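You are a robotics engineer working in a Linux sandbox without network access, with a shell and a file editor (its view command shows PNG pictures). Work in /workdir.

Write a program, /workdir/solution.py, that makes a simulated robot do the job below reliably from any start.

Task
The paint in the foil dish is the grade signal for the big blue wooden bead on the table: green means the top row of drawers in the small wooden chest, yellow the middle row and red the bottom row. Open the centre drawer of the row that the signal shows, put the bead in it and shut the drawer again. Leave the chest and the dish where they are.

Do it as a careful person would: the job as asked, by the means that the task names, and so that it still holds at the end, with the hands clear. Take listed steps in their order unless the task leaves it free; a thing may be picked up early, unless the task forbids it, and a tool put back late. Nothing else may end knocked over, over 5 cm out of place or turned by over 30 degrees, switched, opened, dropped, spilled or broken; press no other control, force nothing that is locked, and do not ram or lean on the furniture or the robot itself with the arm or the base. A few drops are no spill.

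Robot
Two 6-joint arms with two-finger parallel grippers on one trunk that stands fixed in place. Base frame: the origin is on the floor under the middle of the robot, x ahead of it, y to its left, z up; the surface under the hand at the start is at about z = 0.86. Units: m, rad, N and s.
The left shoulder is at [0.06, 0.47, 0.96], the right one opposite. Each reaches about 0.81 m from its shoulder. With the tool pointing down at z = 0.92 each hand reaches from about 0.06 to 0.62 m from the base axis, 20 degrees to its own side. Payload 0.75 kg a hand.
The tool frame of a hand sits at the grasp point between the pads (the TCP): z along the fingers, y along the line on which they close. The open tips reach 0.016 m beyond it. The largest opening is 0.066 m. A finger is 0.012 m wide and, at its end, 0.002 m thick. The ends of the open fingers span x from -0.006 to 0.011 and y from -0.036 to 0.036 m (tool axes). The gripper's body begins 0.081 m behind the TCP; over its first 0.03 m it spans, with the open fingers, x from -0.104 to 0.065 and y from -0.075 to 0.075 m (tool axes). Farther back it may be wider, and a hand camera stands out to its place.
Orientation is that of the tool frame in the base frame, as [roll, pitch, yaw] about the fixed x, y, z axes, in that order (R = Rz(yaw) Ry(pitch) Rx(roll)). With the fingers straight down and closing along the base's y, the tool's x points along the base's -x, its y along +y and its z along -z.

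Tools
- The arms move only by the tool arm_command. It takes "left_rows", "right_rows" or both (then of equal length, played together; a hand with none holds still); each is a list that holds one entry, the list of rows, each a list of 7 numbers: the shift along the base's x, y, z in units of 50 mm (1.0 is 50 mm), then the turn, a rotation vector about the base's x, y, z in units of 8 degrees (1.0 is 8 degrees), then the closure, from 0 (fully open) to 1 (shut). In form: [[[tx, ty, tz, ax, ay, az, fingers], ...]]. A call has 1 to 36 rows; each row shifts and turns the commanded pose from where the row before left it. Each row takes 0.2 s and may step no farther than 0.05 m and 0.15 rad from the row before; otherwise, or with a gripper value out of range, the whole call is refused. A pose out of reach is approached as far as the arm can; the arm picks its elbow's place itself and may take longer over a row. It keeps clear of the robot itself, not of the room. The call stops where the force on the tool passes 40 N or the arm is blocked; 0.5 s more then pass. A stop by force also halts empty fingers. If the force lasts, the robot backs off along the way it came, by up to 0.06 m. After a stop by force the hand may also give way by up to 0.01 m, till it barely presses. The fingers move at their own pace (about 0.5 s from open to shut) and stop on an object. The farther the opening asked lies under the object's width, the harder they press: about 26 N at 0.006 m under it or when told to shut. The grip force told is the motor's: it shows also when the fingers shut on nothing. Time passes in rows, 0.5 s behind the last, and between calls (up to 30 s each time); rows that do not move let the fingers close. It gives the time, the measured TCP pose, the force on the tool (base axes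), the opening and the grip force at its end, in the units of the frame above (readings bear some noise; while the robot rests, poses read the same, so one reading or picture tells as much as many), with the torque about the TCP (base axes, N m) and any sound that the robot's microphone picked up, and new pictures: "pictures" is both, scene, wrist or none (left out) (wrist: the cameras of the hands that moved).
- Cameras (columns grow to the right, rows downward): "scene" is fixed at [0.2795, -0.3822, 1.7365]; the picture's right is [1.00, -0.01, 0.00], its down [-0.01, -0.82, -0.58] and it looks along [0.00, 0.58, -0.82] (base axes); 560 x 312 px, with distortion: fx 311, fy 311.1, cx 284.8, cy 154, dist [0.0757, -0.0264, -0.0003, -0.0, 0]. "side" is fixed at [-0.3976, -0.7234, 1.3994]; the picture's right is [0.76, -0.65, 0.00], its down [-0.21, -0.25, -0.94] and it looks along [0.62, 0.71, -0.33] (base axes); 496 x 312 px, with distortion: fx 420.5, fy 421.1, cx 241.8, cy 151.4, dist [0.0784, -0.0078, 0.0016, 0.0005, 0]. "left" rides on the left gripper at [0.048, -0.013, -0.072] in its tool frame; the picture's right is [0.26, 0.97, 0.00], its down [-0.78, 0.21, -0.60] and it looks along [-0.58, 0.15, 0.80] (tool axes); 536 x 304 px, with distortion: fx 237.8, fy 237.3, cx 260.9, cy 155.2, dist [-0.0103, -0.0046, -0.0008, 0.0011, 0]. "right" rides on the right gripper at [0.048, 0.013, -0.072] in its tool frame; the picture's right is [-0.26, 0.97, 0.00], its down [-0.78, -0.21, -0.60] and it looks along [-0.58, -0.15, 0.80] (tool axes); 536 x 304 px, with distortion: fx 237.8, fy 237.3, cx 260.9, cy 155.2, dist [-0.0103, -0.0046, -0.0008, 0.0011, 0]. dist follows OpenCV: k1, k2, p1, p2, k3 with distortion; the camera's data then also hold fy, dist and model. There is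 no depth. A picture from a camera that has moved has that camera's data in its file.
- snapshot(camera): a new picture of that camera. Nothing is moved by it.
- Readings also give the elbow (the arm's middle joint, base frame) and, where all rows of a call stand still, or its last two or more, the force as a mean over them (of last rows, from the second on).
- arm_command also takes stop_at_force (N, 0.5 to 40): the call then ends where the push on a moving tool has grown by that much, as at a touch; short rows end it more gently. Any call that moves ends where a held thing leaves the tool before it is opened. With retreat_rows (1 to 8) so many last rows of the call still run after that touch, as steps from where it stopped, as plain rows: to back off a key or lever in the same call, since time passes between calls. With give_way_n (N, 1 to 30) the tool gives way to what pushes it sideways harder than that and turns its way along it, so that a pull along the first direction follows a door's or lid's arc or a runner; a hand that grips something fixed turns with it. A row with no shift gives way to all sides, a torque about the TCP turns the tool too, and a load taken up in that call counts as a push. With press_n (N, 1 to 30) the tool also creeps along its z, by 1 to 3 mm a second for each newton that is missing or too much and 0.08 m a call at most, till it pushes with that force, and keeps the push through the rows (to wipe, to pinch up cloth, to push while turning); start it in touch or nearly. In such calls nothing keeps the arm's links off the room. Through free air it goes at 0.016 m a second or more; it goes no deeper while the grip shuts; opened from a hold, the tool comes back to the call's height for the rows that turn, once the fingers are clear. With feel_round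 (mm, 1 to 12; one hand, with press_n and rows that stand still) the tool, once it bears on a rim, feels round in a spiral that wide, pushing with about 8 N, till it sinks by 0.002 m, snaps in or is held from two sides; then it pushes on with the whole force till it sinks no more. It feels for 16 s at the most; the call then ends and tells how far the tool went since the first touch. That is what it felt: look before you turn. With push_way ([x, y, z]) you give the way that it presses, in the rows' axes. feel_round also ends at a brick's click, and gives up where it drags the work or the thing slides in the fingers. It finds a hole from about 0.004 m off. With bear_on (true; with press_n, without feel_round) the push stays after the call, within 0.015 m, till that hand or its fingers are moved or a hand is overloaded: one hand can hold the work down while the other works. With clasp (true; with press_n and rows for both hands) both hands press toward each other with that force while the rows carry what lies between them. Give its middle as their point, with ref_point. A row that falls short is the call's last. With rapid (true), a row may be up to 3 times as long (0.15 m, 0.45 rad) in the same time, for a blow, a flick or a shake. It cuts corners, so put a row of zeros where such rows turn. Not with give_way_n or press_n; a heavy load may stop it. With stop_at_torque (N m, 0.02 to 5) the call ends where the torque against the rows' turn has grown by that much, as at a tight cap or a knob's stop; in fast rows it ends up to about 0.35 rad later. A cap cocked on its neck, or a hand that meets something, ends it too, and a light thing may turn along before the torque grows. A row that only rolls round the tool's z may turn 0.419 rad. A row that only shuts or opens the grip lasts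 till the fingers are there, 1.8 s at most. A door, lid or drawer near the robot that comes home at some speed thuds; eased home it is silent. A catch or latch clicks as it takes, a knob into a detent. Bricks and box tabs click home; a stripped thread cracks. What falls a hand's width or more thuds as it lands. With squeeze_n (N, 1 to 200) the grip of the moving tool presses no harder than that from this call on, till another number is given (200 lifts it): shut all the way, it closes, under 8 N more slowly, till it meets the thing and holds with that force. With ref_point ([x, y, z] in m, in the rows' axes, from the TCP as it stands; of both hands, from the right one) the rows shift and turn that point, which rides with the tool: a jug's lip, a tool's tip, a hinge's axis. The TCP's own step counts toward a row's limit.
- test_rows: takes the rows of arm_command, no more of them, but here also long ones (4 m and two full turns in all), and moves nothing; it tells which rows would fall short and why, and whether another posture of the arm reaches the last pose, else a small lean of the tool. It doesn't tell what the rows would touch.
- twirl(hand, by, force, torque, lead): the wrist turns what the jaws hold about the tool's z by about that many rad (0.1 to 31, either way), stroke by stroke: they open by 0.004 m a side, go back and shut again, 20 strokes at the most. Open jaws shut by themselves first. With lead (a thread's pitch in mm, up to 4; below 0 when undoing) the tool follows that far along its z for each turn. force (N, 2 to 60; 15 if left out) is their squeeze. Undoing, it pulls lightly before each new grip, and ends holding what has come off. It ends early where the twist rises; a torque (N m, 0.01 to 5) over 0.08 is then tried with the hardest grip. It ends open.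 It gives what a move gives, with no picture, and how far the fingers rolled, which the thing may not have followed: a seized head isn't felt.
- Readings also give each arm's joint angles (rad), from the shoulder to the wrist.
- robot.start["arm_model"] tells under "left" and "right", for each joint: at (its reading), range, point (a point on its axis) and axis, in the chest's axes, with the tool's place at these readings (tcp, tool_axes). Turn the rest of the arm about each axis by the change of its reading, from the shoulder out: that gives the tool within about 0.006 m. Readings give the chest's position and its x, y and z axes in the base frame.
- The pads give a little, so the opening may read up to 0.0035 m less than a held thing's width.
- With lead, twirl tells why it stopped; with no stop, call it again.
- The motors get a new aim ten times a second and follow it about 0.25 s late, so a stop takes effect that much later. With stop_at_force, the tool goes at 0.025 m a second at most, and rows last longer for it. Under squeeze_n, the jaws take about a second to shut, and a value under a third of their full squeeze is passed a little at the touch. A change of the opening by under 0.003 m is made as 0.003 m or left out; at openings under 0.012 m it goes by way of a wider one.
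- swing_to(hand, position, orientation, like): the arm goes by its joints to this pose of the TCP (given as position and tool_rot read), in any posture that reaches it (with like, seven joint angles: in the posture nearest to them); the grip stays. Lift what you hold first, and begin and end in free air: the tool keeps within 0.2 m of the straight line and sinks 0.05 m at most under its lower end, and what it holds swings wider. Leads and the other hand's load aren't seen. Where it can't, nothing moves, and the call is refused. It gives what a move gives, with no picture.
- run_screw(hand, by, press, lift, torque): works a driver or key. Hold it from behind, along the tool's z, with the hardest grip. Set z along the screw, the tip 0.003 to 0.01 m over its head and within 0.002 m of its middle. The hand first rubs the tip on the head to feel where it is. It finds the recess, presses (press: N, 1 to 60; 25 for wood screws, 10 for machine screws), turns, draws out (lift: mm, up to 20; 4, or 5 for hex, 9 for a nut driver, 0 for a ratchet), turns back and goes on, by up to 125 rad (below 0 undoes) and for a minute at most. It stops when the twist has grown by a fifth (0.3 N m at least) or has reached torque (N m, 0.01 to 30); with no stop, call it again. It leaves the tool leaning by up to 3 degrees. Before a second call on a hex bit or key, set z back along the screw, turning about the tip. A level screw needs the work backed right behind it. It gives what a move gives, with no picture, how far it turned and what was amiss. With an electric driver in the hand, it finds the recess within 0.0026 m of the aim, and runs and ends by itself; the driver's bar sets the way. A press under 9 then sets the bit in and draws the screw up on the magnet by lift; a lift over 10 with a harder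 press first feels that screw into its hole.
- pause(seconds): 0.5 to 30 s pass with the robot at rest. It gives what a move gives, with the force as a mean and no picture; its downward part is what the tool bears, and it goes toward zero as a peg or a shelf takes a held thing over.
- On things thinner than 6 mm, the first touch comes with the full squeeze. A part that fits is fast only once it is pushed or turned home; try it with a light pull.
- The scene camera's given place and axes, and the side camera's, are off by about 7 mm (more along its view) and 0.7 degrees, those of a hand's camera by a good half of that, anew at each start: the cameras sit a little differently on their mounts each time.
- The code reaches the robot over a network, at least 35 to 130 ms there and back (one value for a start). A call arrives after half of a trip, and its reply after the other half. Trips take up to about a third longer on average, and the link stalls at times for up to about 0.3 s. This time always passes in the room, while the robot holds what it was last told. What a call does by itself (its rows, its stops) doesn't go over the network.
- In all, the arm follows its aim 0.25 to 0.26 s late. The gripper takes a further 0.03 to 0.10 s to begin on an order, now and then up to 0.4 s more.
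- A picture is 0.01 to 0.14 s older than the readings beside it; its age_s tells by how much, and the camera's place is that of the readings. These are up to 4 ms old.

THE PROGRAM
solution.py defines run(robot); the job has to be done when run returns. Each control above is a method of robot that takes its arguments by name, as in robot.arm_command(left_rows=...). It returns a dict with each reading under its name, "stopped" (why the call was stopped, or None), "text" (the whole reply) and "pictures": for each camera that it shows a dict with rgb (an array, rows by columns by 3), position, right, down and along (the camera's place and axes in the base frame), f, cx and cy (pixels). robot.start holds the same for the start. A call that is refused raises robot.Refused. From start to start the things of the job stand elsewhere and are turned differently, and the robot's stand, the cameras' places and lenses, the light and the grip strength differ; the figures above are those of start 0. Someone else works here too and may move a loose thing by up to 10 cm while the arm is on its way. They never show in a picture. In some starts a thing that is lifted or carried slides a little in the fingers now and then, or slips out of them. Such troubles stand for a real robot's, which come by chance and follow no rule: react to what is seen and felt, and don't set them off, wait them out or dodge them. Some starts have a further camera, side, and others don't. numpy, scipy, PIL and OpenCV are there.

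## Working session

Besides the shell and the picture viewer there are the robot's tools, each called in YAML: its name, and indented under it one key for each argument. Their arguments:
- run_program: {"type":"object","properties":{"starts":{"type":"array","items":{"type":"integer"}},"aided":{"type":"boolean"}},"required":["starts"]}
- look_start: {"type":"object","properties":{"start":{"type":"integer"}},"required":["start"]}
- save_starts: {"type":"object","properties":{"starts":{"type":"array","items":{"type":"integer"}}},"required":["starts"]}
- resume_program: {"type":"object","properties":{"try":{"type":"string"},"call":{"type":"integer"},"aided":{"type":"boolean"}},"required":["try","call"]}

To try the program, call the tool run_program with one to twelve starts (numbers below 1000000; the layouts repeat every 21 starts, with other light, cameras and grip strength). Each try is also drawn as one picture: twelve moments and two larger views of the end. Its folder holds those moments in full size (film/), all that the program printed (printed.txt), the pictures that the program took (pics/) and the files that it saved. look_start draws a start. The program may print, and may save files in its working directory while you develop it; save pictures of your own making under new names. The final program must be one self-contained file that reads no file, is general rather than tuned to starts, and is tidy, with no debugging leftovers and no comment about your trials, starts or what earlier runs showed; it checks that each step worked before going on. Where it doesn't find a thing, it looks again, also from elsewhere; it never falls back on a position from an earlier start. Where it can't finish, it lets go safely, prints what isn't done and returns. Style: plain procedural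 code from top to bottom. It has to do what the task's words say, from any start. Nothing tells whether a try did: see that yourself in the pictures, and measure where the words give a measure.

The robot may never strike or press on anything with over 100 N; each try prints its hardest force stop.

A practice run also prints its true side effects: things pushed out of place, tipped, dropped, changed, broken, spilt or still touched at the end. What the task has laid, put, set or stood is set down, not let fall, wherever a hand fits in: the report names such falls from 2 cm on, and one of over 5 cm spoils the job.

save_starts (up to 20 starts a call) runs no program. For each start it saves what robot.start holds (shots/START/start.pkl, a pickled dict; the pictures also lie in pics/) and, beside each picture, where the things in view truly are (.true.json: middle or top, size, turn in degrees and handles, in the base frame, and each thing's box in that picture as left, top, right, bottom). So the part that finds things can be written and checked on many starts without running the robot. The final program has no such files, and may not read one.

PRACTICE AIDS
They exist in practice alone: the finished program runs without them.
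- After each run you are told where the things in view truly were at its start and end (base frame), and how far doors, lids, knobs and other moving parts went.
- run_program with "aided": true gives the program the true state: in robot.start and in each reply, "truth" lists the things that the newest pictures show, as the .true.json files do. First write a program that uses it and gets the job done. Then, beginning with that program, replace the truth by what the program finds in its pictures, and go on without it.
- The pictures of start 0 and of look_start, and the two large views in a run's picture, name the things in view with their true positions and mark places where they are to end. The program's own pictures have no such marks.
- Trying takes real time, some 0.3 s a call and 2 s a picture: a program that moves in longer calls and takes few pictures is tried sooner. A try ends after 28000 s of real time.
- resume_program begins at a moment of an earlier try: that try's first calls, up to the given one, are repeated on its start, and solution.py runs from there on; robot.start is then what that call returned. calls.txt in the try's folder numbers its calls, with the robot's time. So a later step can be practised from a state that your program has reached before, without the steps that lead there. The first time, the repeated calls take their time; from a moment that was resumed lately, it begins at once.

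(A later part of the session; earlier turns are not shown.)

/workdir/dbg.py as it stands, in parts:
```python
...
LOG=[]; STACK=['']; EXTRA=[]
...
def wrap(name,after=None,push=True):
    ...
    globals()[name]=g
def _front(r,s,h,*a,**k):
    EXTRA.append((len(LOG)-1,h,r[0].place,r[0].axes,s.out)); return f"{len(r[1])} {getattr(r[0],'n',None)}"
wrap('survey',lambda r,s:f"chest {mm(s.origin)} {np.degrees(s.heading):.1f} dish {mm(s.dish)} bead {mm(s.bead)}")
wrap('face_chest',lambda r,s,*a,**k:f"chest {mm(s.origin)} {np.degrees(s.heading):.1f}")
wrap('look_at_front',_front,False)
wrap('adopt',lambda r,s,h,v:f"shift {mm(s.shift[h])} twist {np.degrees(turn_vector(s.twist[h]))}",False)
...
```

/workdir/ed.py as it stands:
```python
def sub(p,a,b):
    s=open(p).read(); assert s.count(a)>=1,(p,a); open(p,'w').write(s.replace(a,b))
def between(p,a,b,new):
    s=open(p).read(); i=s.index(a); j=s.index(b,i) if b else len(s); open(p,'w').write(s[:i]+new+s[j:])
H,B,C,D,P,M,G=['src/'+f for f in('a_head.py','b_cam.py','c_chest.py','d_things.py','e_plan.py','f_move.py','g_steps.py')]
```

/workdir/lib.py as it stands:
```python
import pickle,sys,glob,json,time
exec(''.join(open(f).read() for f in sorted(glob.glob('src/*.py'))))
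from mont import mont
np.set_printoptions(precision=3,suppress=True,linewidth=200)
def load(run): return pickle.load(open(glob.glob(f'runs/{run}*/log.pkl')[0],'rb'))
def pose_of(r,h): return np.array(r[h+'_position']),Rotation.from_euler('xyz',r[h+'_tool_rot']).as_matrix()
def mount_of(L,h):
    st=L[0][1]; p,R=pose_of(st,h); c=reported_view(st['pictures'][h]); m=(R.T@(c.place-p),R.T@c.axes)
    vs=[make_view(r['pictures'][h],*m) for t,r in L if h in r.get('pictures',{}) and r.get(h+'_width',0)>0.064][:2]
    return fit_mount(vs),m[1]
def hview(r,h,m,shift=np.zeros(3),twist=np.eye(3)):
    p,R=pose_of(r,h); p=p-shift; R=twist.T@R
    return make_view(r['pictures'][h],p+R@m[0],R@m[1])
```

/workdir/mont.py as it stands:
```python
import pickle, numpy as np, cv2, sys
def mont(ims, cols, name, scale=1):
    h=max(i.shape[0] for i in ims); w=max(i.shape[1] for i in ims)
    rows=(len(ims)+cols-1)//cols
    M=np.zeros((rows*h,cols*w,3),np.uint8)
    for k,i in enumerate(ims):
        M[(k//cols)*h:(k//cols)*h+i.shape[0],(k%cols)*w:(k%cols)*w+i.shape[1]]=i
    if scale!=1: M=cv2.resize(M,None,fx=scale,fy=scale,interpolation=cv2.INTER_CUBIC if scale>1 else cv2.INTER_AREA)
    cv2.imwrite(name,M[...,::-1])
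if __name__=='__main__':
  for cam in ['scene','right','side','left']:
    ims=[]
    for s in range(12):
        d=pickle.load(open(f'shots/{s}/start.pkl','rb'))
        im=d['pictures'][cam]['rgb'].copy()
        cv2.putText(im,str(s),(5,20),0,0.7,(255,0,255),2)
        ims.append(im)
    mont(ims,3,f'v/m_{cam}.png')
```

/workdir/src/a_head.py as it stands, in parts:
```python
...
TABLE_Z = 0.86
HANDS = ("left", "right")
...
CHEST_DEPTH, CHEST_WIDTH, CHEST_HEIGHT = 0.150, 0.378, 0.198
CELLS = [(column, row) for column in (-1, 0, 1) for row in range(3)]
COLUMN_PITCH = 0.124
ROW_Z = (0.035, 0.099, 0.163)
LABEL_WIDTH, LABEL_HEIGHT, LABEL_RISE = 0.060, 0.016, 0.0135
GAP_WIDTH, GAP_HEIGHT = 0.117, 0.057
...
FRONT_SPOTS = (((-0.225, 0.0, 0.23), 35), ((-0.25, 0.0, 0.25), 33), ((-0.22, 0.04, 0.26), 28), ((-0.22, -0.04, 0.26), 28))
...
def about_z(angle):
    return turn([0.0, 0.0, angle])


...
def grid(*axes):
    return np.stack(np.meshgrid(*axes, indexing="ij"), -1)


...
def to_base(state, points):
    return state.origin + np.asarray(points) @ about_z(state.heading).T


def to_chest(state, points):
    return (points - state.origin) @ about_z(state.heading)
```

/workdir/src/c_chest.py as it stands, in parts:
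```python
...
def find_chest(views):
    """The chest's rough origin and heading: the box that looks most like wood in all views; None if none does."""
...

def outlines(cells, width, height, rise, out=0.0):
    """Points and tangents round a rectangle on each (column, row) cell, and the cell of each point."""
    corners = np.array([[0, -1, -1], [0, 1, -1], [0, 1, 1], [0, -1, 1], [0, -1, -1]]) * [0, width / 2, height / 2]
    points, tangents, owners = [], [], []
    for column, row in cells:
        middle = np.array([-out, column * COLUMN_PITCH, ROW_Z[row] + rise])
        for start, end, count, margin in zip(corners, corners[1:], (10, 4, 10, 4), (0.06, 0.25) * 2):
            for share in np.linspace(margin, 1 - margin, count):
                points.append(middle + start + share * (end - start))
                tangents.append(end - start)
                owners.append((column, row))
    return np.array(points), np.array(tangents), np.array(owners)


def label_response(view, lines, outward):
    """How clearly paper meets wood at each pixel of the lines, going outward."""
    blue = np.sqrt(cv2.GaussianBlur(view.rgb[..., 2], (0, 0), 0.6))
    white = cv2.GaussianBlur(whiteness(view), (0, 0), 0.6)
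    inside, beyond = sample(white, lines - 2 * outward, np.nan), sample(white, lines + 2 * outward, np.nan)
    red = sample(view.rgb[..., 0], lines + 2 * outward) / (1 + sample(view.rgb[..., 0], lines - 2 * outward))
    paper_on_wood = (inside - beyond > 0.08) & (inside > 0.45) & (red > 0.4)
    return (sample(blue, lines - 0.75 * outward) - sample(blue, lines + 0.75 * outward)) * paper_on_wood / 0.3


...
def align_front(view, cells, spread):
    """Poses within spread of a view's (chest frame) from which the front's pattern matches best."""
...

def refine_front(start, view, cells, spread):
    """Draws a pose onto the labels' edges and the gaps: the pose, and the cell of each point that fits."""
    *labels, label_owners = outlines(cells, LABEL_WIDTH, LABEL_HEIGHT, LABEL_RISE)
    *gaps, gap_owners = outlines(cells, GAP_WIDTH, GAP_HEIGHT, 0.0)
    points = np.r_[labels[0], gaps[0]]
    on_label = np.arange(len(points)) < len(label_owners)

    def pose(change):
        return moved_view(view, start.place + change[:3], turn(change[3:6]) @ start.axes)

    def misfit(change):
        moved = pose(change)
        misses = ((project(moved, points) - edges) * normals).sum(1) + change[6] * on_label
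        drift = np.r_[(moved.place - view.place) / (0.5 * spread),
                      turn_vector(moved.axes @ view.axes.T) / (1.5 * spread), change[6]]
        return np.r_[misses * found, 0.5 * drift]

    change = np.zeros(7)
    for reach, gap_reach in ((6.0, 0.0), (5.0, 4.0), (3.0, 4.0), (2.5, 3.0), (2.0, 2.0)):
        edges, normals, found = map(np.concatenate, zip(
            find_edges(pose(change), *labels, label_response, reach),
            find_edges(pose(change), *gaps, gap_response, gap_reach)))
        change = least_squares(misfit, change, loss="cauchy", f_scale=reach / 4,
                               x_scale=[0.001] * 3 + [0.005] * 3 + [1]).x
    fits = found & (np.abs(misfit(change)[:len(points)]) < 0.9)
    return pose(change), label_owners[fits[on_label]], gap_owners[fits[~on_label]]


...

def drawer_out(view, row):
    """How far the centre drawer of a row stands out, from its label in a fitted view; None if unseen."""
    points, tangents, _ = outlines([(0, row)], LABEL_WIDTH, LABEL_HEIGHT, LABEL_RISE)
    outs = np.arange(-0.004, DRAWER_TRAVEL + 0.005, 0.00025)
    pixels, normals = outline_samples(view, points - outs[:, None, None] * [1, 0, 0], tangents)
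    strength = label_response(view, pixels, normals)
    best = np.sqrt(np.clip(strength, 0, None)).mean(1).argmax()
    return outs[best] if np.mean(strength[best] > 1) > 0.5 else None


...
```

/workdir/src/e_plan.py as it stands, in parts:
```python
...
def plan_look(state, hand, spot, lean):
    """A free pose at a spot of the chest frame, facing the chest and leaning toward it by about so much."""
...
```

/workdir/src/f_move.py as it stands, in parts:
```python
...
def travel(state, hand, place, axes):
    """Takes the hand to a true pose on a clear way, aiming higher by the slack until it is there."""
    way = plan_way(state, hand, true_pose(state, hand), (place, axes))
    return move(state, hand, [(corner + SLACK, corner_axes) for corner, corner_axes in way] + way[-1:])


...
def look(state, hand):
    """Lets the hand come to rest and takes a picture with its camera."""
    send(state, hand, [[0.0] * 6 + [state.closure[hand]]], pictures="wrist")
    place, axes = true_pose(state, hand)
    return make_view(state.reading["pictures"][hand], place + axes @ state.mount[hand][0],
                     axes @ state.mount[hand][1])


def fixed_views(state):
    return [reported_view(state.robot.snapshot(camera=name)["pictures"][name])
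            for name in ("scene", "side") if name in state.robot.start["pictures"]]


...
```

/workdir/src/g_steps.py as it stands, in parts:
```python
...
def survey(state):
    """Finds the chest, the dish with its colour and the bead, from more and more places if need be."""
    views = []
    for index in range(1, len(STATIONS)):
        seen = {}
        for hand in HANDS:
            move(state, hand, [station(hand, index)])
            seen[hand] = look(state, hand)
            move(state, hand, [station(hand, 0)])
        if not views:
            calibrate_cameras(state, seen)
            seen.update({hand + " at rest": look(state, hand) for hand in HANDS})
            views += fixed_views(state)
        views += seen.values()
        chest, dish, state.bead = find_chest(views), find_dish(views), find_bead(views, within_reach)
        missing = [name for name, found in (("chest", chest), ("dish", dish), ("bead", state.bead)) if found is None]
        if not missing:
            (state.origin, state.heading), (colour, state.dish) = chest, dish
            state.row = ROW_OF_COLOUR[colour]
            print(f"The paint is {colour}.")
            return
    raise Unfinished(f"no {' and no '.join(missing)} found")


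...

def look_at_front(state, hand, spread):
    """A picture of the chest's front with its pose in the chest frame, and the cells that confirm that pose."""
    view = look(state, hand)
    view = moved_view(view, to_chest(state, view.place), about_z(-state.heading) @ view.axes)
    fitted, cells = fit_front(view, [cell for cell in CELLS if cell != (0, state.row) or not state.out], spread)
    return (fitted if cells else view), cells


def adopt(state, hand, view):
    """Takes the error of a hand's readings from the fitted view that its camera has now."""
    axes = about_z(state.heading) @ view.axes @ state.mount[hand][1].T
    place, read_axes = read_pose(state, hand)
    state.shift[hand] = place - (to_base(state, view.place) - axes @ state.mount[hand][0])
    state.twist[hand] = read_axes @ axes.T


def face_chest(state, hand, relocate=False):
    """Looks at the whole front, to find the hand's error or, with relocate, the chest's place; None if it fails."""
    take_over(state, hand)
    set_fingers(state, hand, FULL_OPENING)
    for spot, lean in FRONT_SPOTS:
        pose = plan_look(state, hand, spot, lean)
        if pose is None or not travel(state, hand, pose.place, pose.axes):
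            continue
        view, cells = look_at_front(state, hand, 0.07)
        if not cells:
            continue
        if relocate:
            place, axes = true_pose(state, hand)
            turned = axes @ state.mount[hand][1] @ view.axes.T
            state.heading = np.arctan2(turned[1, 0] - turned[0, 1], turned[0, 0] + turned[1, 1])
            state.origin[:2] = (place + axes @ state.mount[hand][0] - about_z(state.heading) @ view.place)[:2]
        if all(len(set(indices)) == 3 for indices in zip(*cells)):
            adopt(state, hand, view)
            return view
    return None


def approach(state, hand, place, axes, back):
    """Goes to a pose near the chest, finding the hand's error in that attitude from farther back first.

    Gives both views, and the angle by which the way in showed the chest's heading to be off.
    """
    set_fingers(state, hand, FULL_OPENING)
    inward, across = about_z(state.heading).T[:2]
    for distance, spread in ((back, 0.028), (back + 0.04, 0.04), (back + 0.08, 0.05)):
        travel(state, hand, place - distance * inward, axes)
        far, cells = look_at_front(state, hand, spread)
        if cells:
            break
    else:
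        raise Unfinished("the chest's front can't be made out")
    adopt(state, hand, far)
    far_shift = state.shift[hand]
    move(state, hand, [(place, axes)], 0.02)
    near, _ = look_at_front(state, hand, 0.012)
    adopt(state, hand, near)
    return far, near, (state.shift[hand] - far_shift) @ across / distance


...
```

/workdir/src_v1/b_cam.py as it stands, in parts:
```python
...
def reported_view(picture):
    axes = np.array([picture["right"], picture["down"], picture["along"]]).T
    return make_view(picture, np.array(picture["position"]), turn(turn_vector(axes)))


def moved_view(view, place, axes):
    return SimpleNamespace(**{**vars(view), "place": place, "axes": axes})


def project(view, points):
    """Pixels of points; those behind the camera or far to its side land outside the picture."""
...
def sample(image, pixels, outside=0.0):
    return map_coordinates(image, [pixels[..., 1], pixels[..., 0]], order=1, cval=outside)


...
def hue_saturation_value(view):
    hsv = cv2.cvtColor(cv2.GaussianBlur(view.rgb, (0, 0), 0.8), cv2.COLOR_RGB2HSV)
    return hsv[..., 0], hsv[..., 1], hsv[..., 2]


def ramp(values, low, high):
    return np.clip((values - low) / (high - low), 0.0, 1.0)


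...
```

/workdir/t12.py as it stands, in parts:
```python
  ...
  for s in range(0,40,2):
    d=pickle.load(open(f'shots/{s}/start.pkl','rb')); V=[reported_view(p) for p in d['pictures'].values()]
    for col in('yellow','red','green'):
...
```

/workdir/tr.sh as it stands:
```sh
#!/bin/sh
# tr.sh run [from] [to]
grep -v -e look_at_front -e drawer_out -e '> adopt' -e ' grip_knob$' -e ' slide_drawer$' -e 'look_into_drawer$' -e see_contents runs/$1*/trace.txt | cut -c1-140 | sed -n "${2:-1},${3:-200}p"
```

View /workdir/v/log.png

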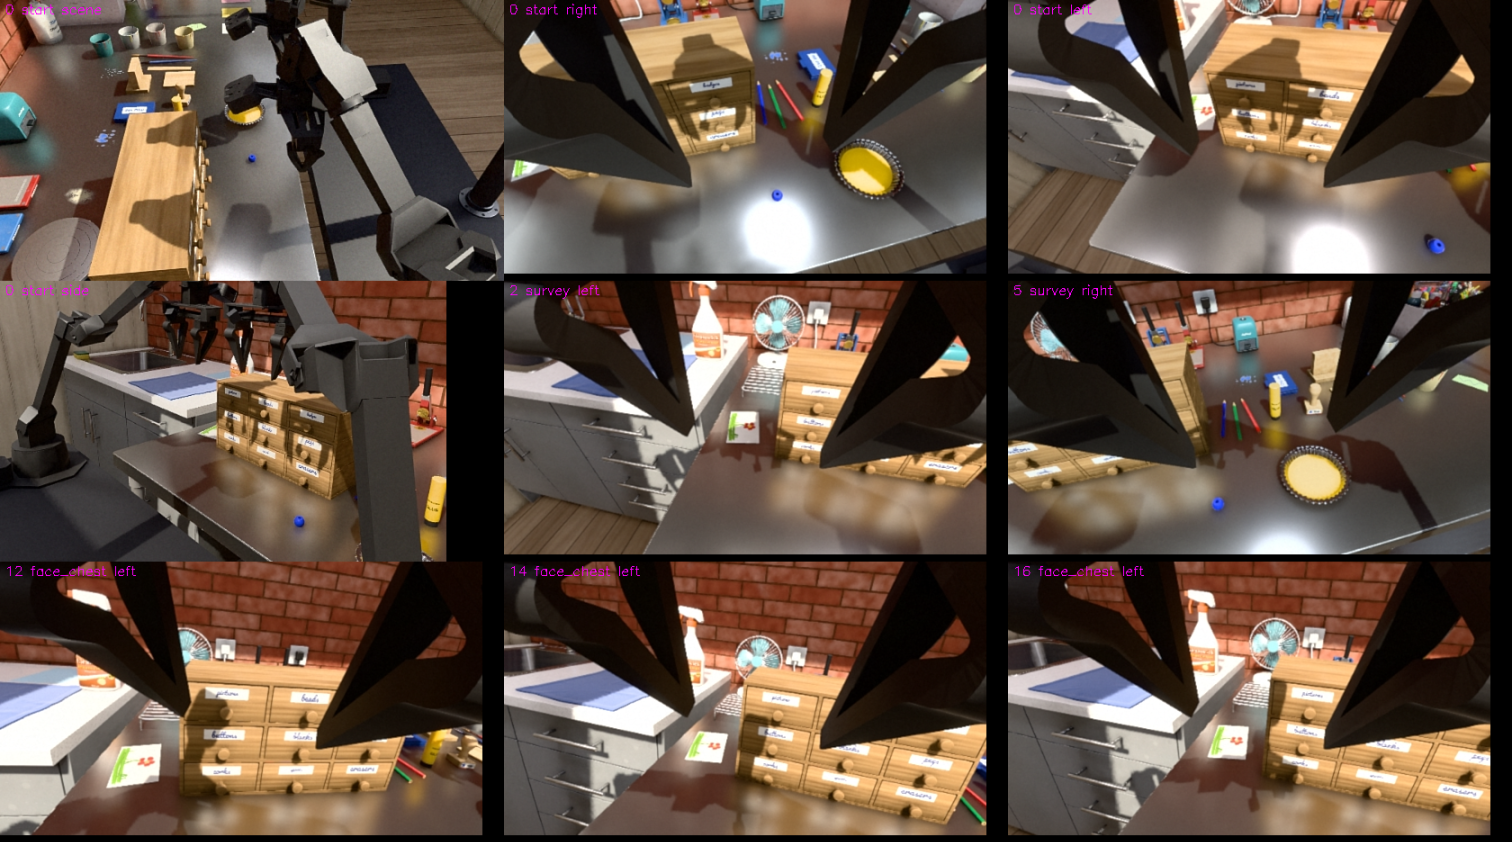

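```bash
cd /workdir; cat > t23.py <<'E'
from lib import *
import os
def survey_views(L):
    V={}
    for i,(t,r) in enumerate(L[:11]):
        for c,p in r.get('pictures',{}).items():
            V[f'{i}{c}']=hview(r,c,M[c]) if c in HANDS else reported_view(p)
    return V
S={}
for d in sorted(glob.glob('runs/0*')):
    n=os.path.basename(d)
    if int(n[:3])<7 or not os.path.exists(d+'/log.pkl'): continue
    L=load(n); M={h:mount_of(L,h) for h in HANDS}; S[n.split('_')[1]]=survey_views(L)
for V in S.values():
    for v in V.values(): v.rgb=v.rgb.astype(np.uint8)
pickle.dump(S,open('survey.pkl','wb')); print(list(S),list(V))
E
python t23.py; cat > t24.py <<'E'
from lib import *
S=pickle.load(open('survey.pkl','rb'))
for n,V in S.items():
    for v in V.values(): v.rgb=v.rgb.astype(np.float32)
    o=[]
    for sel in (lambda k:k[0]!='0',lambda k:True):
        r=find_chest([v for k,v in V.items() if sel(k)]); c=r[0]+about_z(r[1])[:,0]*0.075
        o.append(f"{((c[:2]-[0.54,0.04])*1000).round()} {np.degrees(r[1]):.0f}")
    print(n,len(V),o)
ims=[]
for k,v in S[sys.argv[1]].items():
    hue,saturation,value=hue_saturation_value(v)
    wood = ramp(hue, 20, 27) * ramp(hue, 66, 58) * ramp(saturation, 0.25, 0.45)
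    unknown = ramp(saturation * value, 30, 15) * np.maximum(ramp(value, 75, 50), ramp(value, 235, 250))
    s=(3*wood-2)*(1-unknown); im=(np.dstack([ramp(-s,0,2),ramp(s,0,1),unknown])*160+v.rgb*0.37).astype(np.uint8)
    for q in project(v,np.array([0.465,0.04,0.86])+grid((0,0.15),(-0.189,0.189),(0,0.198)).reshape(-1,3)): cv2.circle(im,tuple(q.astype(int).tolist()),4,(255,255,255),-1)
    if k[-4:] in('left','ight'): im=im[::-1,::-1].copy()
    cv2.putText(im,k,(5,15),0,0.5,(255,255,255),1); ims.append(im)
mont(ims,4,'v/t24.png',scale=0.7)
E
python t24.py start13
```

```text
['start5', 'start10', 'start11', 'start4', 'start6', 'start8', 'start9', 'start12', 'start13', 'start14', 'start15', 'start16', 'start17'] ['0scene', '0right', '0left', '0side', '2left', '5right', '7left', '8right', '9scene', '10side']
start5 10 ['[ 20. -10.] -6', '[30.  0.] -6']
start10 10 ['[ 40. -10.] 0', '[40.  0.] 0']
start11 10 ['[  0. -20.] 0', '[  0. -10.] 0']
start4 10 ['[ 20. -10.] 0', '[ 20. -10.] 0']
start6 10 ['[ 20. -30.] 0', '[ 20. -30.] 0']
start8 10 ['[ 50. -20.] -6', '[ 40. -30.] -6']
start9 10 ['[  0. -10.] 0', '[  0. -10.] 0']
start12 10 ['[ 50. -10.] -12', '[ 40. -10.] -6']
start13 10 ['[10. 30.] -18', '[10.  0.] 0']
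start14 10 ['[30.  0.] 3', '[30.  0.] 0']
start15 10 ['[20.  0.] 3', '[ 20. -10.] 0']
start16 10 ['[ 30. -10.] -6', '[ 30. -10.] -6']
start17 10 ['[10.  0.] -3', '[10.  0.] -6']
```

View /workdir/v/t24.png

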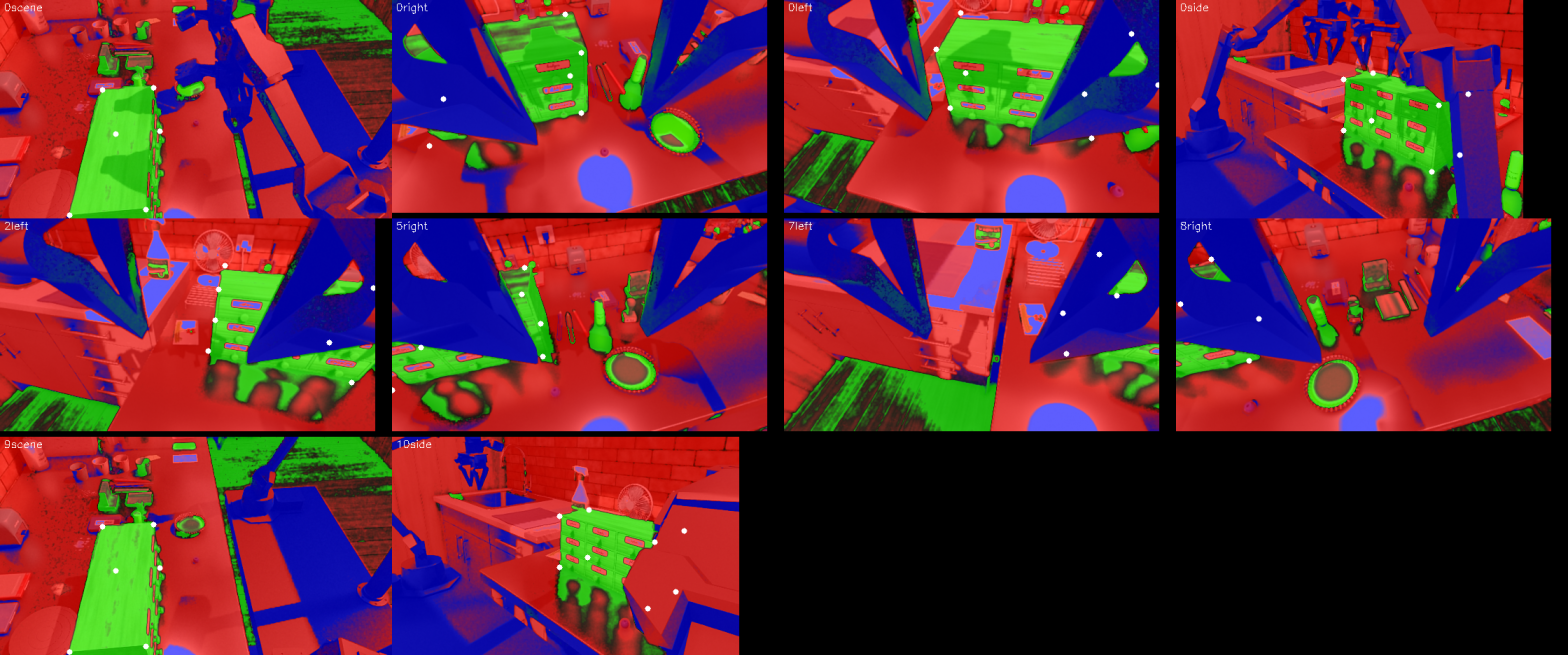

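```bash
cd /workdir; cat > t25.py <<'E'
from lib import *
S=pickle.load(open('survey.pkl','rb'))
for s in range(0,40,2):
    st=pickle.load(open(f'shots/{s}/start.pkl','rb')); S[f's{s}']={'0'+c:reported_view(p) for c,p in st['pictures'].items()}
def fc(views,close,neg,wfix):
    cell = 0.01
    xs, ys = np.arange(0.15, 1.0, cell), np.arange(-0.8, 0.8, cell)
    points = grid(xs, ys, TABLE_Z + np.linspace(0.015, CHEST_HEIGHT - 0.01, 8))
    votes = np.zeros(points.shape[:2], np.float32)
    for k,view in views.items():
        hue, saturation, value = hue_saturation_value(view)
        wood = ramp(hue, 20, 27) * ramp(hue, 66, 58) * ramp(saturation, 0.25, 0.45)
        if close: wood=cv2.morphologyEx(wood,cv2.MORPH_CLOSE,np.ones((close,close)))
        unknown = ramp(saturation * value, 30, 15) * np.maximum(ramp(value, 75, 50), ramp(value, 235, 250))
        votes += sample(((1+neg) * wood - neg) * (1 - unknown), project(view, points)).mean(2)*(1 if k[-4:] in('left','ight') else wfix)
    offsets = grid(*[np.arange(-22, 23) * cell] * 2)
    found = []
    for yaw in np.radians(np.arange(-75, 76, 3)):
        local = np.abs(offsets @ about_z(yaw)[:2, :2])
        box = (ramp(local[..., 0] - CHEST_DEPTH / 2, cell / 2, -cell / 2)* ramp(local[..., 1] - CHEST_WIDTH / 2, cell / 2, -cell / 2))
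        score = cv2.filter2D(votes, -1, box / box.sum(), borderType=cv2.BORDER_CONSTANT)
        i, j = np.unravel_index(score.argmax(), score.shape)
        origin = np.array([xs[i], ys[j], TABLE_Z]) - about_z(yaw)[:, 0] * CHEST_DEPTH / 2
        found.append((score[i, j], origin, yaw))
    score, origin, yaw = max(found, key=lambda item: item[0])
    return np.r_[(origin[:2]-[0.465,0.04])*1000,np.degrees(yaw),score]
for V in S.values():
    for v in V.values(): v.rgb=v.rgb.astype(np.float32)
for args in [(0,2,1),(13,2,1),(13,2,2),(13,3,2),(13,1,2)]:
    R=np.array([fc(V,*args) for V in S.values()])
    for r in (R[:13],R[13:]): print(args,'mean',r.mean(0).round(1),'sd',r.std(0).round(1),'min',r.min(0).round(1),'max',r.max(0).round(1))
E
python t25.py
```

```text
(0, 2, 1) mean [22.5 -6.2 -2.3  3.4] sd [13.8 10.5  2.9  0.7] min [  0.  -30.   -6.    1.9] max [40.4  7.8  0.   4.6]
(0, 2, 1) mean [ 24.8 -12.1  -0.9   1.9] sd [12.  30.1 17.7  0.4] min [   0.1 -125.   -51.     1.1] max [47.8 20.  60.   2.5]
(13, 2, 1) mean [ 5.6 -9.1 -0.7  4.8] sd [13.6  8.9  4.1  0.7] min [-10.  -30.   -9.    2.9] max [30.9  1.7  6.   5.8]
(13, 2, 1) mean [  5.4 -15.4   0.3   2.7] sd [ 9.5 35.8 14.9  0.4] min [  -9.9 -122.9  -33.     2. ] max [24.2 23.9 57.   3.2]
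(13, 2, 2) mean [ 5.7 -7.4 -1.4  8.2] sd [12.5 11.8  4.6  1.4] min [-10.  -30.  -12.    4.2] max [30.9 17.8  3.   9.7]
(13, 2, 2) mean [  3.9 -16.9   0.3   4.5] sd [ 8.1 34.6 14.9  0.4] min [  -9.9 -112.9  -33.     3.7] max [20.  27.8 57.   5.1]
(13, 3, 2) mean [ 4.9 -5.3 -1.8  7.8] sd [12.5 12.6  4.3  1.8] min [-10.  -30.  -12.    2.4] max [30.9 27.8  3.   9.7]
(13, 3, 2) mean [  3.4 -15.9   0.3   4.4] sd [ 8.  34.3 14.9  0.5] min [  -9.9 -112.9  -33.     3.4] max [20.  27.8 57.   5.1]
(13, 1, 2) mean [  6.4 -10.   -1.2   8.6] sd [16.3 10.4  4.9  0.9] min [-10. -30. -12.   6.] max [41.6  3.9  3.   9.8]
(13, 1, 2) mean [  5.5 -18.9  -0.1   4.6] sd [ 8.9 33.9 15.3  0.4] min [ -10.  -112.9  -36.     4. ] max [20.1 41.7 57.   5.1]
```

```bash
cd /workdir; python - <<'E'
from ed import *
sub(C,"""ramp(saturation, 0.25, 0.45)
""","""ramp(saturation, 0.25, 0.45)
        wood = cv2.morphologyEx(wood, cv2.MORPH_CLOSE, np.ones((13, 13)))
""")
between(C,'def outlines','def label_response','''def outlines(cells, width, height, rise):
    """Points and tangents round a rectangle on each (column, row) cell of the front."""
    corners = np.array([[0, -1, -1], [0, 1, -1], [0, 1, 1], [0, -1, 1], [0, -1, -1]]) * [0, width / 2, height / 2]
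    points, tangents = [], []
    for column, row in cells:
        middle = np.array([0.0, column * COLUMN_PITCH, ROW_Z[row] + rise])
        for start, end, count, margin in zip(corners, corners[1:], (10, 4, 10, 4), (0.06, 0.25) * 2):
            points += [middle + start + share * (end - start) for share in np.linspace(margin, 1 - margin, count)]
            tangents += [end - start] * count
    return np.array(points), np.array(tangents)


''')
between(C,'def refine_front','    def pose(change)','''def refine_front(start, view, cells, spread):
    """Draws a pose onto the labels' edges and the gaps; its support is the number of their points that fit."""
    labels = outlines(cells, LABEL_WIDTH, LABEL_HEIGHT, LABEL_RISE)
    gaps = outlines(cells, GAP_WIDTH, GAP_HEIGHT, 0.0)
    points = np.r_[labels[0], gaps[0]]
    on_label = np.arange(len(points)) < len(labels[0])

''')
between(C,'    return pose(change), label_owners','def drawer_out','''    fitted = pose(change)
    fitted.support = fits.sum() if fits[on_label].sum() >= 30 else 0
    return fitted


def fit_front(view, cells, spread):
    """A view (chest frame) with the true pose that the front shows it to have; None if in doubt."""
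    fits = [refine_front(start, view, cells, spread) for start in [view] + align_front(view, cells, spread)[:3]]
    best = max(fits, key=lambda fit: fit.support)
    return best if best.support >= 70 else None


def settle_repeats(view, cells):
    """Tries a fit a whole drawer off each way, as the pattern repeats: the best, and whether it clearly is."""
    steps = grid([0.0], (-1, 0, 1), (-1, 0, 1)).reshape(-1, 3) * [0.0, COLUMN_PITCH, ROW_Z[1] - ROW_Z[0]]
    starts = [moved_view(view, view.place + step, view.axes) for step in steps]
    fits = sorted((refine_front(start, start, cells, 0.07) for start in starts), key=lambda fit: -fit.support)
    return fits[0], fits[0].support >= fits[1].support + 25


''')
sub(C,"points, tangents, _ = outlines","points, tangents = outlines")
between(G,'def look_at_front','def adopt','''def shut_cells(state):
    return [cell for cell in CELLS if cell != (0, state.row) or not state.out]


def look_at_front(state, hand):
    """A picture with its pose in the chest frame."""
    view = look(state, hand)
    return moved_view(view, to_chest(state, view.place), about_z(-state.heading) @ view.axes)


''')
between(G,"        view, cells = look_at_front(state, hand, 0.07)","        if relocate:","""        view = fit_front(look_at_front(state, hand), shut_cells(state), 0.07)
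        if view is None:
            continue
        view, clear = settle_repeats(view, shut_cells(state))
""")
sub(G,"        if all(len(set(indices)) == 3 for indices in zip(*cells)):","        if clear:")
sub(G,"""        far, cells = look_at_front(state, hand, spread)
        if cells:""","""        far = fit_front(look_at_front(state, hand), shut_cells(state), spread)
        if far:""")
sub(G,"""    near, _ = look_at_front(state, hand, 0.012)
""","""    near = look_at_front(state, hand)
    near = fit_front(near, shut_cells(state), 0.012) or near
""")
sub(G,"""            views += fixed_views(state)
""","""            views += fixed_views(state) + [reported_view(picture) for picture in state.robot.start["pictures"].values()]
""")
s=open('dbg.py').read()
a=s.index('def _front'); b=s.index("wrap('survey'")
s=s[:a]+'''def _front(r,v,*a,**k):
    EXTRA.append((len(LOG)-1,v.place,v.axes,r and r.place,r and r.axes)); return f"{r and r.support}"
'''+s[b:]
s=s.replace("wrap('look_at_front',_front,False)","wrap('fit_front',_front,False); wrap('settle_repeats',lambda r,*a:f'{r[0].support} {r[1]}',False)")
open('dbg.py','w').write(s)
E
sed -i 's/-e look_at_front/-e fit_front/' tr.sh
cat > t26.py <<'E'
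from lib import *
import os
rng=np.random.default_rng(0)
for d in sorted(glob.glob('runs/0*')):
    n=os.path.basename(d)
    if int(n[:3]) not in (9,10): continue
    L=load(n); m=mount_of(L,'left')
    idx=[i for i,(t,r) in enumerate(L) if t=='face_chest' and 'left' in r.get('pictures',{})]
    for i in idx[:4]:
        v=hview(L[i][1],'left',m); o=[]
        for k in range(3):
            st=SimpleNamespace(origin=np.array([0.465,0.04,0.86])+rng.uniform(-1,1,3)*[0.03,0.1,0]*(k>0),heading=np.radians(rng.uniform(-15,15))*(k>0))
            f=fit_front(moved_view(v,to_chest(st,v.place),about_z(-st.heading)@v.axes),CELLS,0.07)
            if f is None: o.append('None'); continue
            steps = grid([0.0], (-1, 0, 1), (-1, 0, 1)).reshape(-1, 3) * [0.0, COLUMN_PITCH, 0.064]
            fits=sorted((refine_front(s,s,CELLS,0.07) for s in [moved_view(f,f.place+q,f.axes) for q in steps]),key=lambda f:-f.support)
            o.append(f"{fits[0].support}/{fits[1].support} {((fits[0].place+[0.465,0.04,0.86]-v.place)*1000).round().astype(int)}")
        print(n,i,' | '.join(o))
E
python t26.py
```

```text
009_start10 12 274/206 [ 3 -1  0] | 274/207 [ 3 -1 -1] | 274/206 [ 3 -1 -1]
009_start10 86 250/209 [ 2  1 -1] | 249/205 [ 2  1 -1] | 249/207 [ 2  1 -1]
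009_start11 12 268/215 [1 0 2] | 269/216 [1 0 2] | 269/216 [1 0 2]
009_start11 91 278/241 [1 0 2] | 278/241 [1 0 2] | 278/240 [1 0 2]
009_start4 12 234/197 [ 9 10  0] | 234/195 [ 9 10  0] | 234/198 [ 9 10  0]
009_start4 89 218/168 [10 11  0] | 218/168 [10 11  0] | 218/168 [10 11  0]
009_start8 12 285/215 [-8 -5 -2] | 285/215 [-8 -5 -2] | 284/215 [-8 -5 -2]
009_start8 90 258/214 [-11   0  -3] | 257/212 [-11   0  -3] | 258/212 [-11   0  -3]
010_start12 12 290/234 [2 2 0] | 290/233 [ 2  2 -1] | 290/234 [2 2 0]
010_start12 94 275/234 [3 3 0] | 275/186 [3 3 0] | 274/234 [3 3 0]
010_start13 12 246/228 [ 2  2 -5] | 247/227 [ 2  2 -4] | 246/228 [ 2  2 -4]
010_start13 14 257/196 [ 2  3 -4] | 257/197 [ 2  3 -4] | 257/197 [ 2  3 -4]
010_start13 16 213/176 [ 1  1 -3] | 213/176 [ 2  1 -3] | 213/177 [ 1  1 -3]
010_start13 18 265/203 [ 1  1 -5] | 265/202 [ 1  1 -5] | 265/202 [ 1  1 -5]
010_start14 12 258/204 [-1  3  1] | 258/204 [-1  3  1] | 258/204 [-1  3  1]
010_start14 90 258/201 [-3  8  1] | 258/201 [-3  8  1] | 258/201 [-2  8  1]
010_start15 12 333/258 [0 0 0] | 333/257 [0 0 0] | 333/259 [0 0 0]
010_start15 99 321/261 [0 3 1] | 321/262 [0 3 1] | 321/260 [0 3 1]
010_start16 12 265/213 [1 2 1] | 265/214 [1 2 1] | 264/213 [1 2 1]
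010_start16 95 267/225 [1 5 1] | 268/225 [1 5 1] | 267/225 [1 5 1]
010_start17 12 205/180 [2 5 1] | 206/180 [2 5 1] | 206/180 [2 5 1]
010_start17 90 220/171 [3 9 2] | 220/169 [3 9 2] | 221/171 [2 9 2]
```

```bash
cd /workdir; python - <<'E'
from ed import *
sub(C,"""the best, and whether it clearly is.""","""the best, and its lead in support.""")
sub(C,"fits[0].support >= fits[1].support + 25","fits[0].support - fits[1].support")
between(G,"    for spot, lean in FRONT_SPOTS:","def approach",'''    lead = 0
    for spot, lean in FRONT_SPOTS:
        pose = plan_look(state, hand, spot, lean)
        if pose is None or not travel(state, hand, pose.place, pose.axes):
            continue
        seen = look_at_front(state, hand)
        view = fit_front(seen, shut_cells(state), 0.07)
        if view is None:
            continue
        view, margin = settle_repeats(view, shut_cells(state))
        lead = margin + lead * (np.linalg.norm(view.place - seen.place) < 0.03)
        if relocate:
            turned = about_z(state.heading) @ seen.axes @ view.axes.T
            camera = to_base(state, seen.place)
            state.heading = np.arctan2(turned[1, 0] - turned[0, 1], turned[0, 0] + turned[1, 1])
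            state.origin[:2] = (camera - about_z(state.heading) @ view.place)[:2]
        if lead >= 25 or not relocate:
            adopt(state, hand, view)
            return view
    return None


''')
E
for s in 12 14 15 16 17; do echo "== $s"; ./tr.sh 010_start$s 7 | grep -v -e '^ *[0-9]* *[a-z_]*$' -e face_chest; done
```

```text
== 12
 14       -> look_at_front 6 (156, 147)
 16       -> look_at_front 4 (134, 95)
 21     -> grip_knob True w 0.0166 heading 0.2
 30   -> slide_drawer out 102.7
 32     -> look_at_front 5 (77, 40)
 34     -> look_at_front 2 (60, 35)
 34   -> plan_release left at [-27.5  -0.   86. ] lean 20 toward 0 yaw 0 score 6.1
 36   -> look_at_front 4 (64, 53)
 38   -> look_at_front 5 (119, 37)
 38   -> plan_release left at [-27.5  -0.   86. ] lean 20 toward 0 yaw 0 score 6.1
 41   -> sight_bead True [ 331.6 -167.1  868. ] shiftz 7.4 in tool [  4.5 -21.5  85.3]
 42 -> pick_bead False w 0.0455 left at [-112.7 -185.7    8. ] lean 39 toward -40 yaw -40 score 17.4
 44   -> sight_bead True [ 333.6 -169.   868. ] shiftz 6.6 in tool [-2.7  1.5 95.6]
 47   -> sight_bead True [ 333. -169.  868.] shiftz 5.6 in tool [ 4.1  0.4 47.7]
 50   -> sight_bead True [ 332.6 -168.   868. ] shiftz 4.9 in tool [ 4.8  0.4 20. ]
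 53   -> sight_bead True [ 331.9 -167.9  868. ] shiftz 4.6 in tool [ 4.9 -0.1 11.3]
 55 -> pick_bead True w 0.0181 left at [-130.1 -196.6    8. ] lean 36 toward -50 yaw -50 score 21.0
 57   -> settle miss 4.3 lead [ 3.9 -2.3 -0.1] F [-15.2, 21.1, -10.5]
 69 -> set_down True
 72        TRUE big bead [439.  39. 943.] -133.0 0
 72     -> look_at_front 3 (73, 36)
 74     -> look_at_front 2 (64, 38)
 74 -> bead_in_drawer True
 76       -> look_at_front 5 (131, 90)
 78       -> look_at_front 4 (107, 83)
 83     -> grip_knob True w 0.0166 heading -0.1
 92   -> slide_drawer out -0.1
 94        TRUE big bead [540.  39. 943.] -133.0 0
 94     -> look_at_front 6 (166, 69)
== 14
 14       -> look_at_front 6 (167, 127)
 16       -> look_at_front 5 (129, 97)
 21     -> grip_knob True w 0.0168 heading -0.4
 30   -> slide_drawer out 103.1
 32        TRUE small wooden chest [540.  39. 959.] -180.0 0
 32     -> look_at_front 3 (79, 48)
 34     -> look_at_front 3 (78, 39)
 34   -> plan_release left at [-28.5   0.   86. ] lean 20 toward -0 yaw -0 score 7.9
 36   -> look_at_front 3 (48, 54)
 38   -> look_at_front 5 (113, 35)
 38   -> plan_release left at [-28.5   0.   86. ] lean 20 toward -0 yaw -0 score 8.1
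 41   -> sight_bead True [ 335.2 -160.9  868. ] shiftz 0.8 in tool [ 8.1 -5.4 87.9]
 43   -> settle miss 4.6 lead [ 4.8 -5.5  5. ] F [-9.3, 27.1, -2.7]
 44   -> sight_bead True [ 336.4 -160.9  868. ] shiftz 0.2 in tool [ 5.4  2.5 50.8]
 47   -> sight_bead True [ 336.9 -159.7  868. ] shiftz -0.4 in tool [ 5.1  0.9 19.2]
 49   -> sight_bead True [ 336.8 -159.4  868. ] shiftz -0.6 in tool [ 3.7  0.1 11.8]
 51 -> pick_bead True w 0.0182 left at [-120.2 -204.7    8. ] lean 39 toward -50 yaw -50 score 19.9
 52   -> settle miss 4.0 lead [ 2.9 -1.1  2.5] F [6.6, -13.5, 8.9]
 64 -> set_down True
 67        TRUE big bead [436.  37. 943.] -133.0 0
 67     -> look_at_front 2 (68, 42)
 69     -> look_at_front 3 (72, 39)
 69 -> bead_in_drawer True
 71       -> look_at_front 5 (131, 72)
 73       -> look_at_front 4 (102, 79)
 78     -> grip_knob True w 0.0168 heading -0.2
 88   -> slide_drawer out -0.6
 90        TRUE big bead [540.  36. 943.] -133.0 0
 90        TRUE small wooden chest [541.  38. 959.] -180.0 0
 90     -> look_at_front 7 (168, 54)
== 15
 14       -> look_at_front 6 (157, 167)
 16       -> look_at_front 5 (133, 105)
 20     -> grip_knob True w 0.0168 heading 0.1
 29   -> slide_drawer out 102.5
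 31     -> look_at_front 3 (62, 45)
 33     -> look_at_front 5 (87, 42)
 33   -> plan_release left at [-27.3   0.   86. ] lean 20 toward 0 yaw 0 score 7.9
 35   -> look_at_front 4 (61, 61)
 37   -> look_at_front 5 (121, 44)
 37   -> plan_release left at [-27.3   0.   86. ] lean 20 toward 0 yaw 0 score 7.9
 40   -> sight_bead True [ 338.4 -158.9  868. ] shiftz 2.6 in tool [-6.6 13.4 91.1]
 43   -> sight_bead True [ 339.3 -159.7  868. ] shiftz 1.8 in tool [ 2.7  1.7 48. ]
 44 -> pick_bead False w 0.0455 left at [-142.  -200.3    8. ] lean 33 toward -50 yaw -50 score 21.9
 46   -> sight_bead True [ 340.9 -161.3  868. ] shiftz 0.5 in tool [-19.6  -1.2  67.5]
 49   -> settle miss 3.2 lead [5.2 2.1 2.5] F [1.1, -4.9, 5.9]
 50   -> sight_bead True [ 340.6 -160.4  868. ] shiftz 0.8 in tool [ 7.6  1.2 46. ]
 53   -> sight_bead True [ 340.6 -159.8  868. ] shiftz 0.4 in tool [ 4.9  1.  18.7]
 56   -> sight_bead True [ 340.5 -159.7  868. ] shiftz 0.3 in tool [ 5.   0.3 10.7]
 58 -> pick_bead True w 0.0185 left at [-126.4 -198.8    8. ] lean 36 toward -50 yaw -50 score 21.0
 74 -> set_down True
 77        TRUE big bead [433.  40. 943.] -129.0 0
 77     -> look_at_front 2 (47, 44)
 79     -> look_at_front 5 (86, 39)
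 79 -> bead_in_drawer True
 81       -> look_at_front 5 (136, 104)
 83       -> look_at_front 4 (107, 98)
 88     -> grip_knob True w 0.0168 heading 0.3
 97   -> slide_drawer out -0.6
 99        TRUE big bead [535.  39. 943.] -129.0 0
 99        TRUE small wooden chest [540.  39. 959.] -180.0 0
 99     -> look_at_front 6 (164, 112)
== 16
 14       -> look_at_front 7 (176, 138)
 16       -> look_at_front 5 (136, 102)
 20     -> grip_knob True w 0.0168 heading -0.2
 29   -> slide_drawer out 102.4
 31     -> look_at_front 5 (77, 36)
 33     -> look_at_front 3 (74, 38)
 33   -> plan_release left at [-28.5  -0.   89. ] lean 24 toward -0 yaw -0 score 5.1
 35   -> look_at_front 4 (84, 53)
 37   -> look_at_front 5 (122, 45)
 37   -> plan_release left at [-28.5  -0.   93. ] lean 24 toward -0 yaw -0 score 5.4
 40   -> sight_bead True [ 333.8 -179.6  868. ] shiftz 1.2 in tool [  8.5 -11.7  87.3]
 41 -> pick_bead False w 0.046 left at [-109.3 -202.3    8. ] lean 42 toward -50 yaw -50 score 9.0
 43      TRUE big bead [333. -75. 868.] 178.0 0
 43   -> sight_bead True [328.2 -93.5 868. ] shiftz -0.3 in tool [44.5 50.1 41.1]
 44 -> pick_bead False w 0.046 left at [-127.8 -203.1    8. ] lean 42 toward -50 yaw -50 score 15.4
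 46   -> sight_bead True [335.7 -94.1 868. ] shiftz -3.0 in tool [-4.5 -1.3 99.4]
 49   -> sight_bead True [334.1 -92.9 868. ] shiftz -1.5 in tool [ 4.   1.4 44.2]
 52   -> sight_bead True [334.6 -92.4 868. ] shiftz -1.3 in tool [ 1.3  0.4 18.2]
 56   -> settle miss 3.4 lead [ 9.8 -0.8 -3. ] F [-1.1, -12.1, 13.8]
 57   -> sight_bead True [334.7 -92.2 868. ] shiftz -1.2 in tool [ 4.4  2.9 12.8]
 59 -> pick_bead True w 0.0179 left at [-133.6 -117.     8. ] lean 33 toward -10 yaw -10 score 22.4
 62   -> settle miss 3.1 lead [ 5.3 -2.4  2.1] F [-14.0, 22.5, -11.0]
 69 -> set_down True
 72        TRUE big bead [376.  35. 945.] -169.0 60
 72     -> look_at_front 4 (57, 38)
 74     -> look_at_front 2 (73, 37)
 74 -> bead_in_drawer True
 76       -> look_at_front 5 (137, 86)
 78       -> look_at_front 5 (119, 82)
 83     -> grip_knob True w 0.0168 heading -0.6
 93   -> slide_drawer out -0.1
 95        TRUE big bead [480.  33. 945.] -169.0 60
 95        TRUE small wooden chest [541.  39. 959.] -180.0 0
 95     -> look_at_front 6 (168, 62)
== 17
 14       -> look_at_front 6 (155, 131)
 16       -> look_at_front 5 (134, 96)
 20     -> grip_knob True w 0.017 heading -0.1
 30   -> slide_drawer out 104.6
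 32        TRUE small wooden chest [540.  39. 959.] -180.0 0
 32     -> look_at_front 5 (83, 38)
 34     -> look_at_front 3 (80, 33)
 34   -> plan_release left at [-25.8  -0.   86. ] lean 20 toward -0 yaw -0 score 8.1
 36   -> look_at_front 2 (58, 48)
 38   -> look_at_front 5 (128, 26)
 38   -> plan_release left at [-25.8  -0.   86. ] lean 20 toward -0 yaw -0 score 8.1
 41   -> sight_bead True [ 329.8 -168.9  868. ] shiftz 3.2 in tool [  3.9 -18.7  87.4]
 42 -> pick_bead False w 0.0459 left at [-118.  -191.8    8. ] lean 39 toward -40 yaw -40 score 20.2
 44   -> sight_bead True [ 329.8 -167.6  868. ] shiftz 3.4 in tool [ 1.4  4.1 91.2]
 47   -> sight_bead True [ 331.4 -167.5  868. ] shiftz 2.3 in tool [ 1.8  1.4 47.3]
 50   -> sight_bead True [ 332.3 -166.   868. ] shiftz 1.9 in tool [ 4.3  2.  18.8]
 54   -> sight_bead True [ 332.4 -165.5  868. ] shiftz 1.7 in tool [4.  1.  9.6]
 56 -> pick_bead True w 0.0185 left at [-132.5 -202.     8. ] lean 36 toward -50 yaw -50 score 21.0
 57   -> settle miss 4.1 lead [ 3.9  0.6 -1.3] F [3.3, -6.8, 8.5]
 65 -> set_down True
 68        TRUE big bead [437.  38. 943.] -129.0 0
 68     -> look_at_front 3 (61, 34)
 70     -> look_at_front 5 (91, 31)
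 70 -> bead_in_drawer True
 72       -> look_at_front 5 (116, 61)
 74       -> look_at_front 4 (99, 76)
 78     -> grip_knob True w 0.017 heading -0.1
 88   -> slide_drawer out 0.1
 90        TRUE big bead [542.  38. 943.] -129.0 0
 90        TRUE small wooden chest [541.  39. 959.] -180.0 0
 90     -> look_at_front 7 (156, 39)
```

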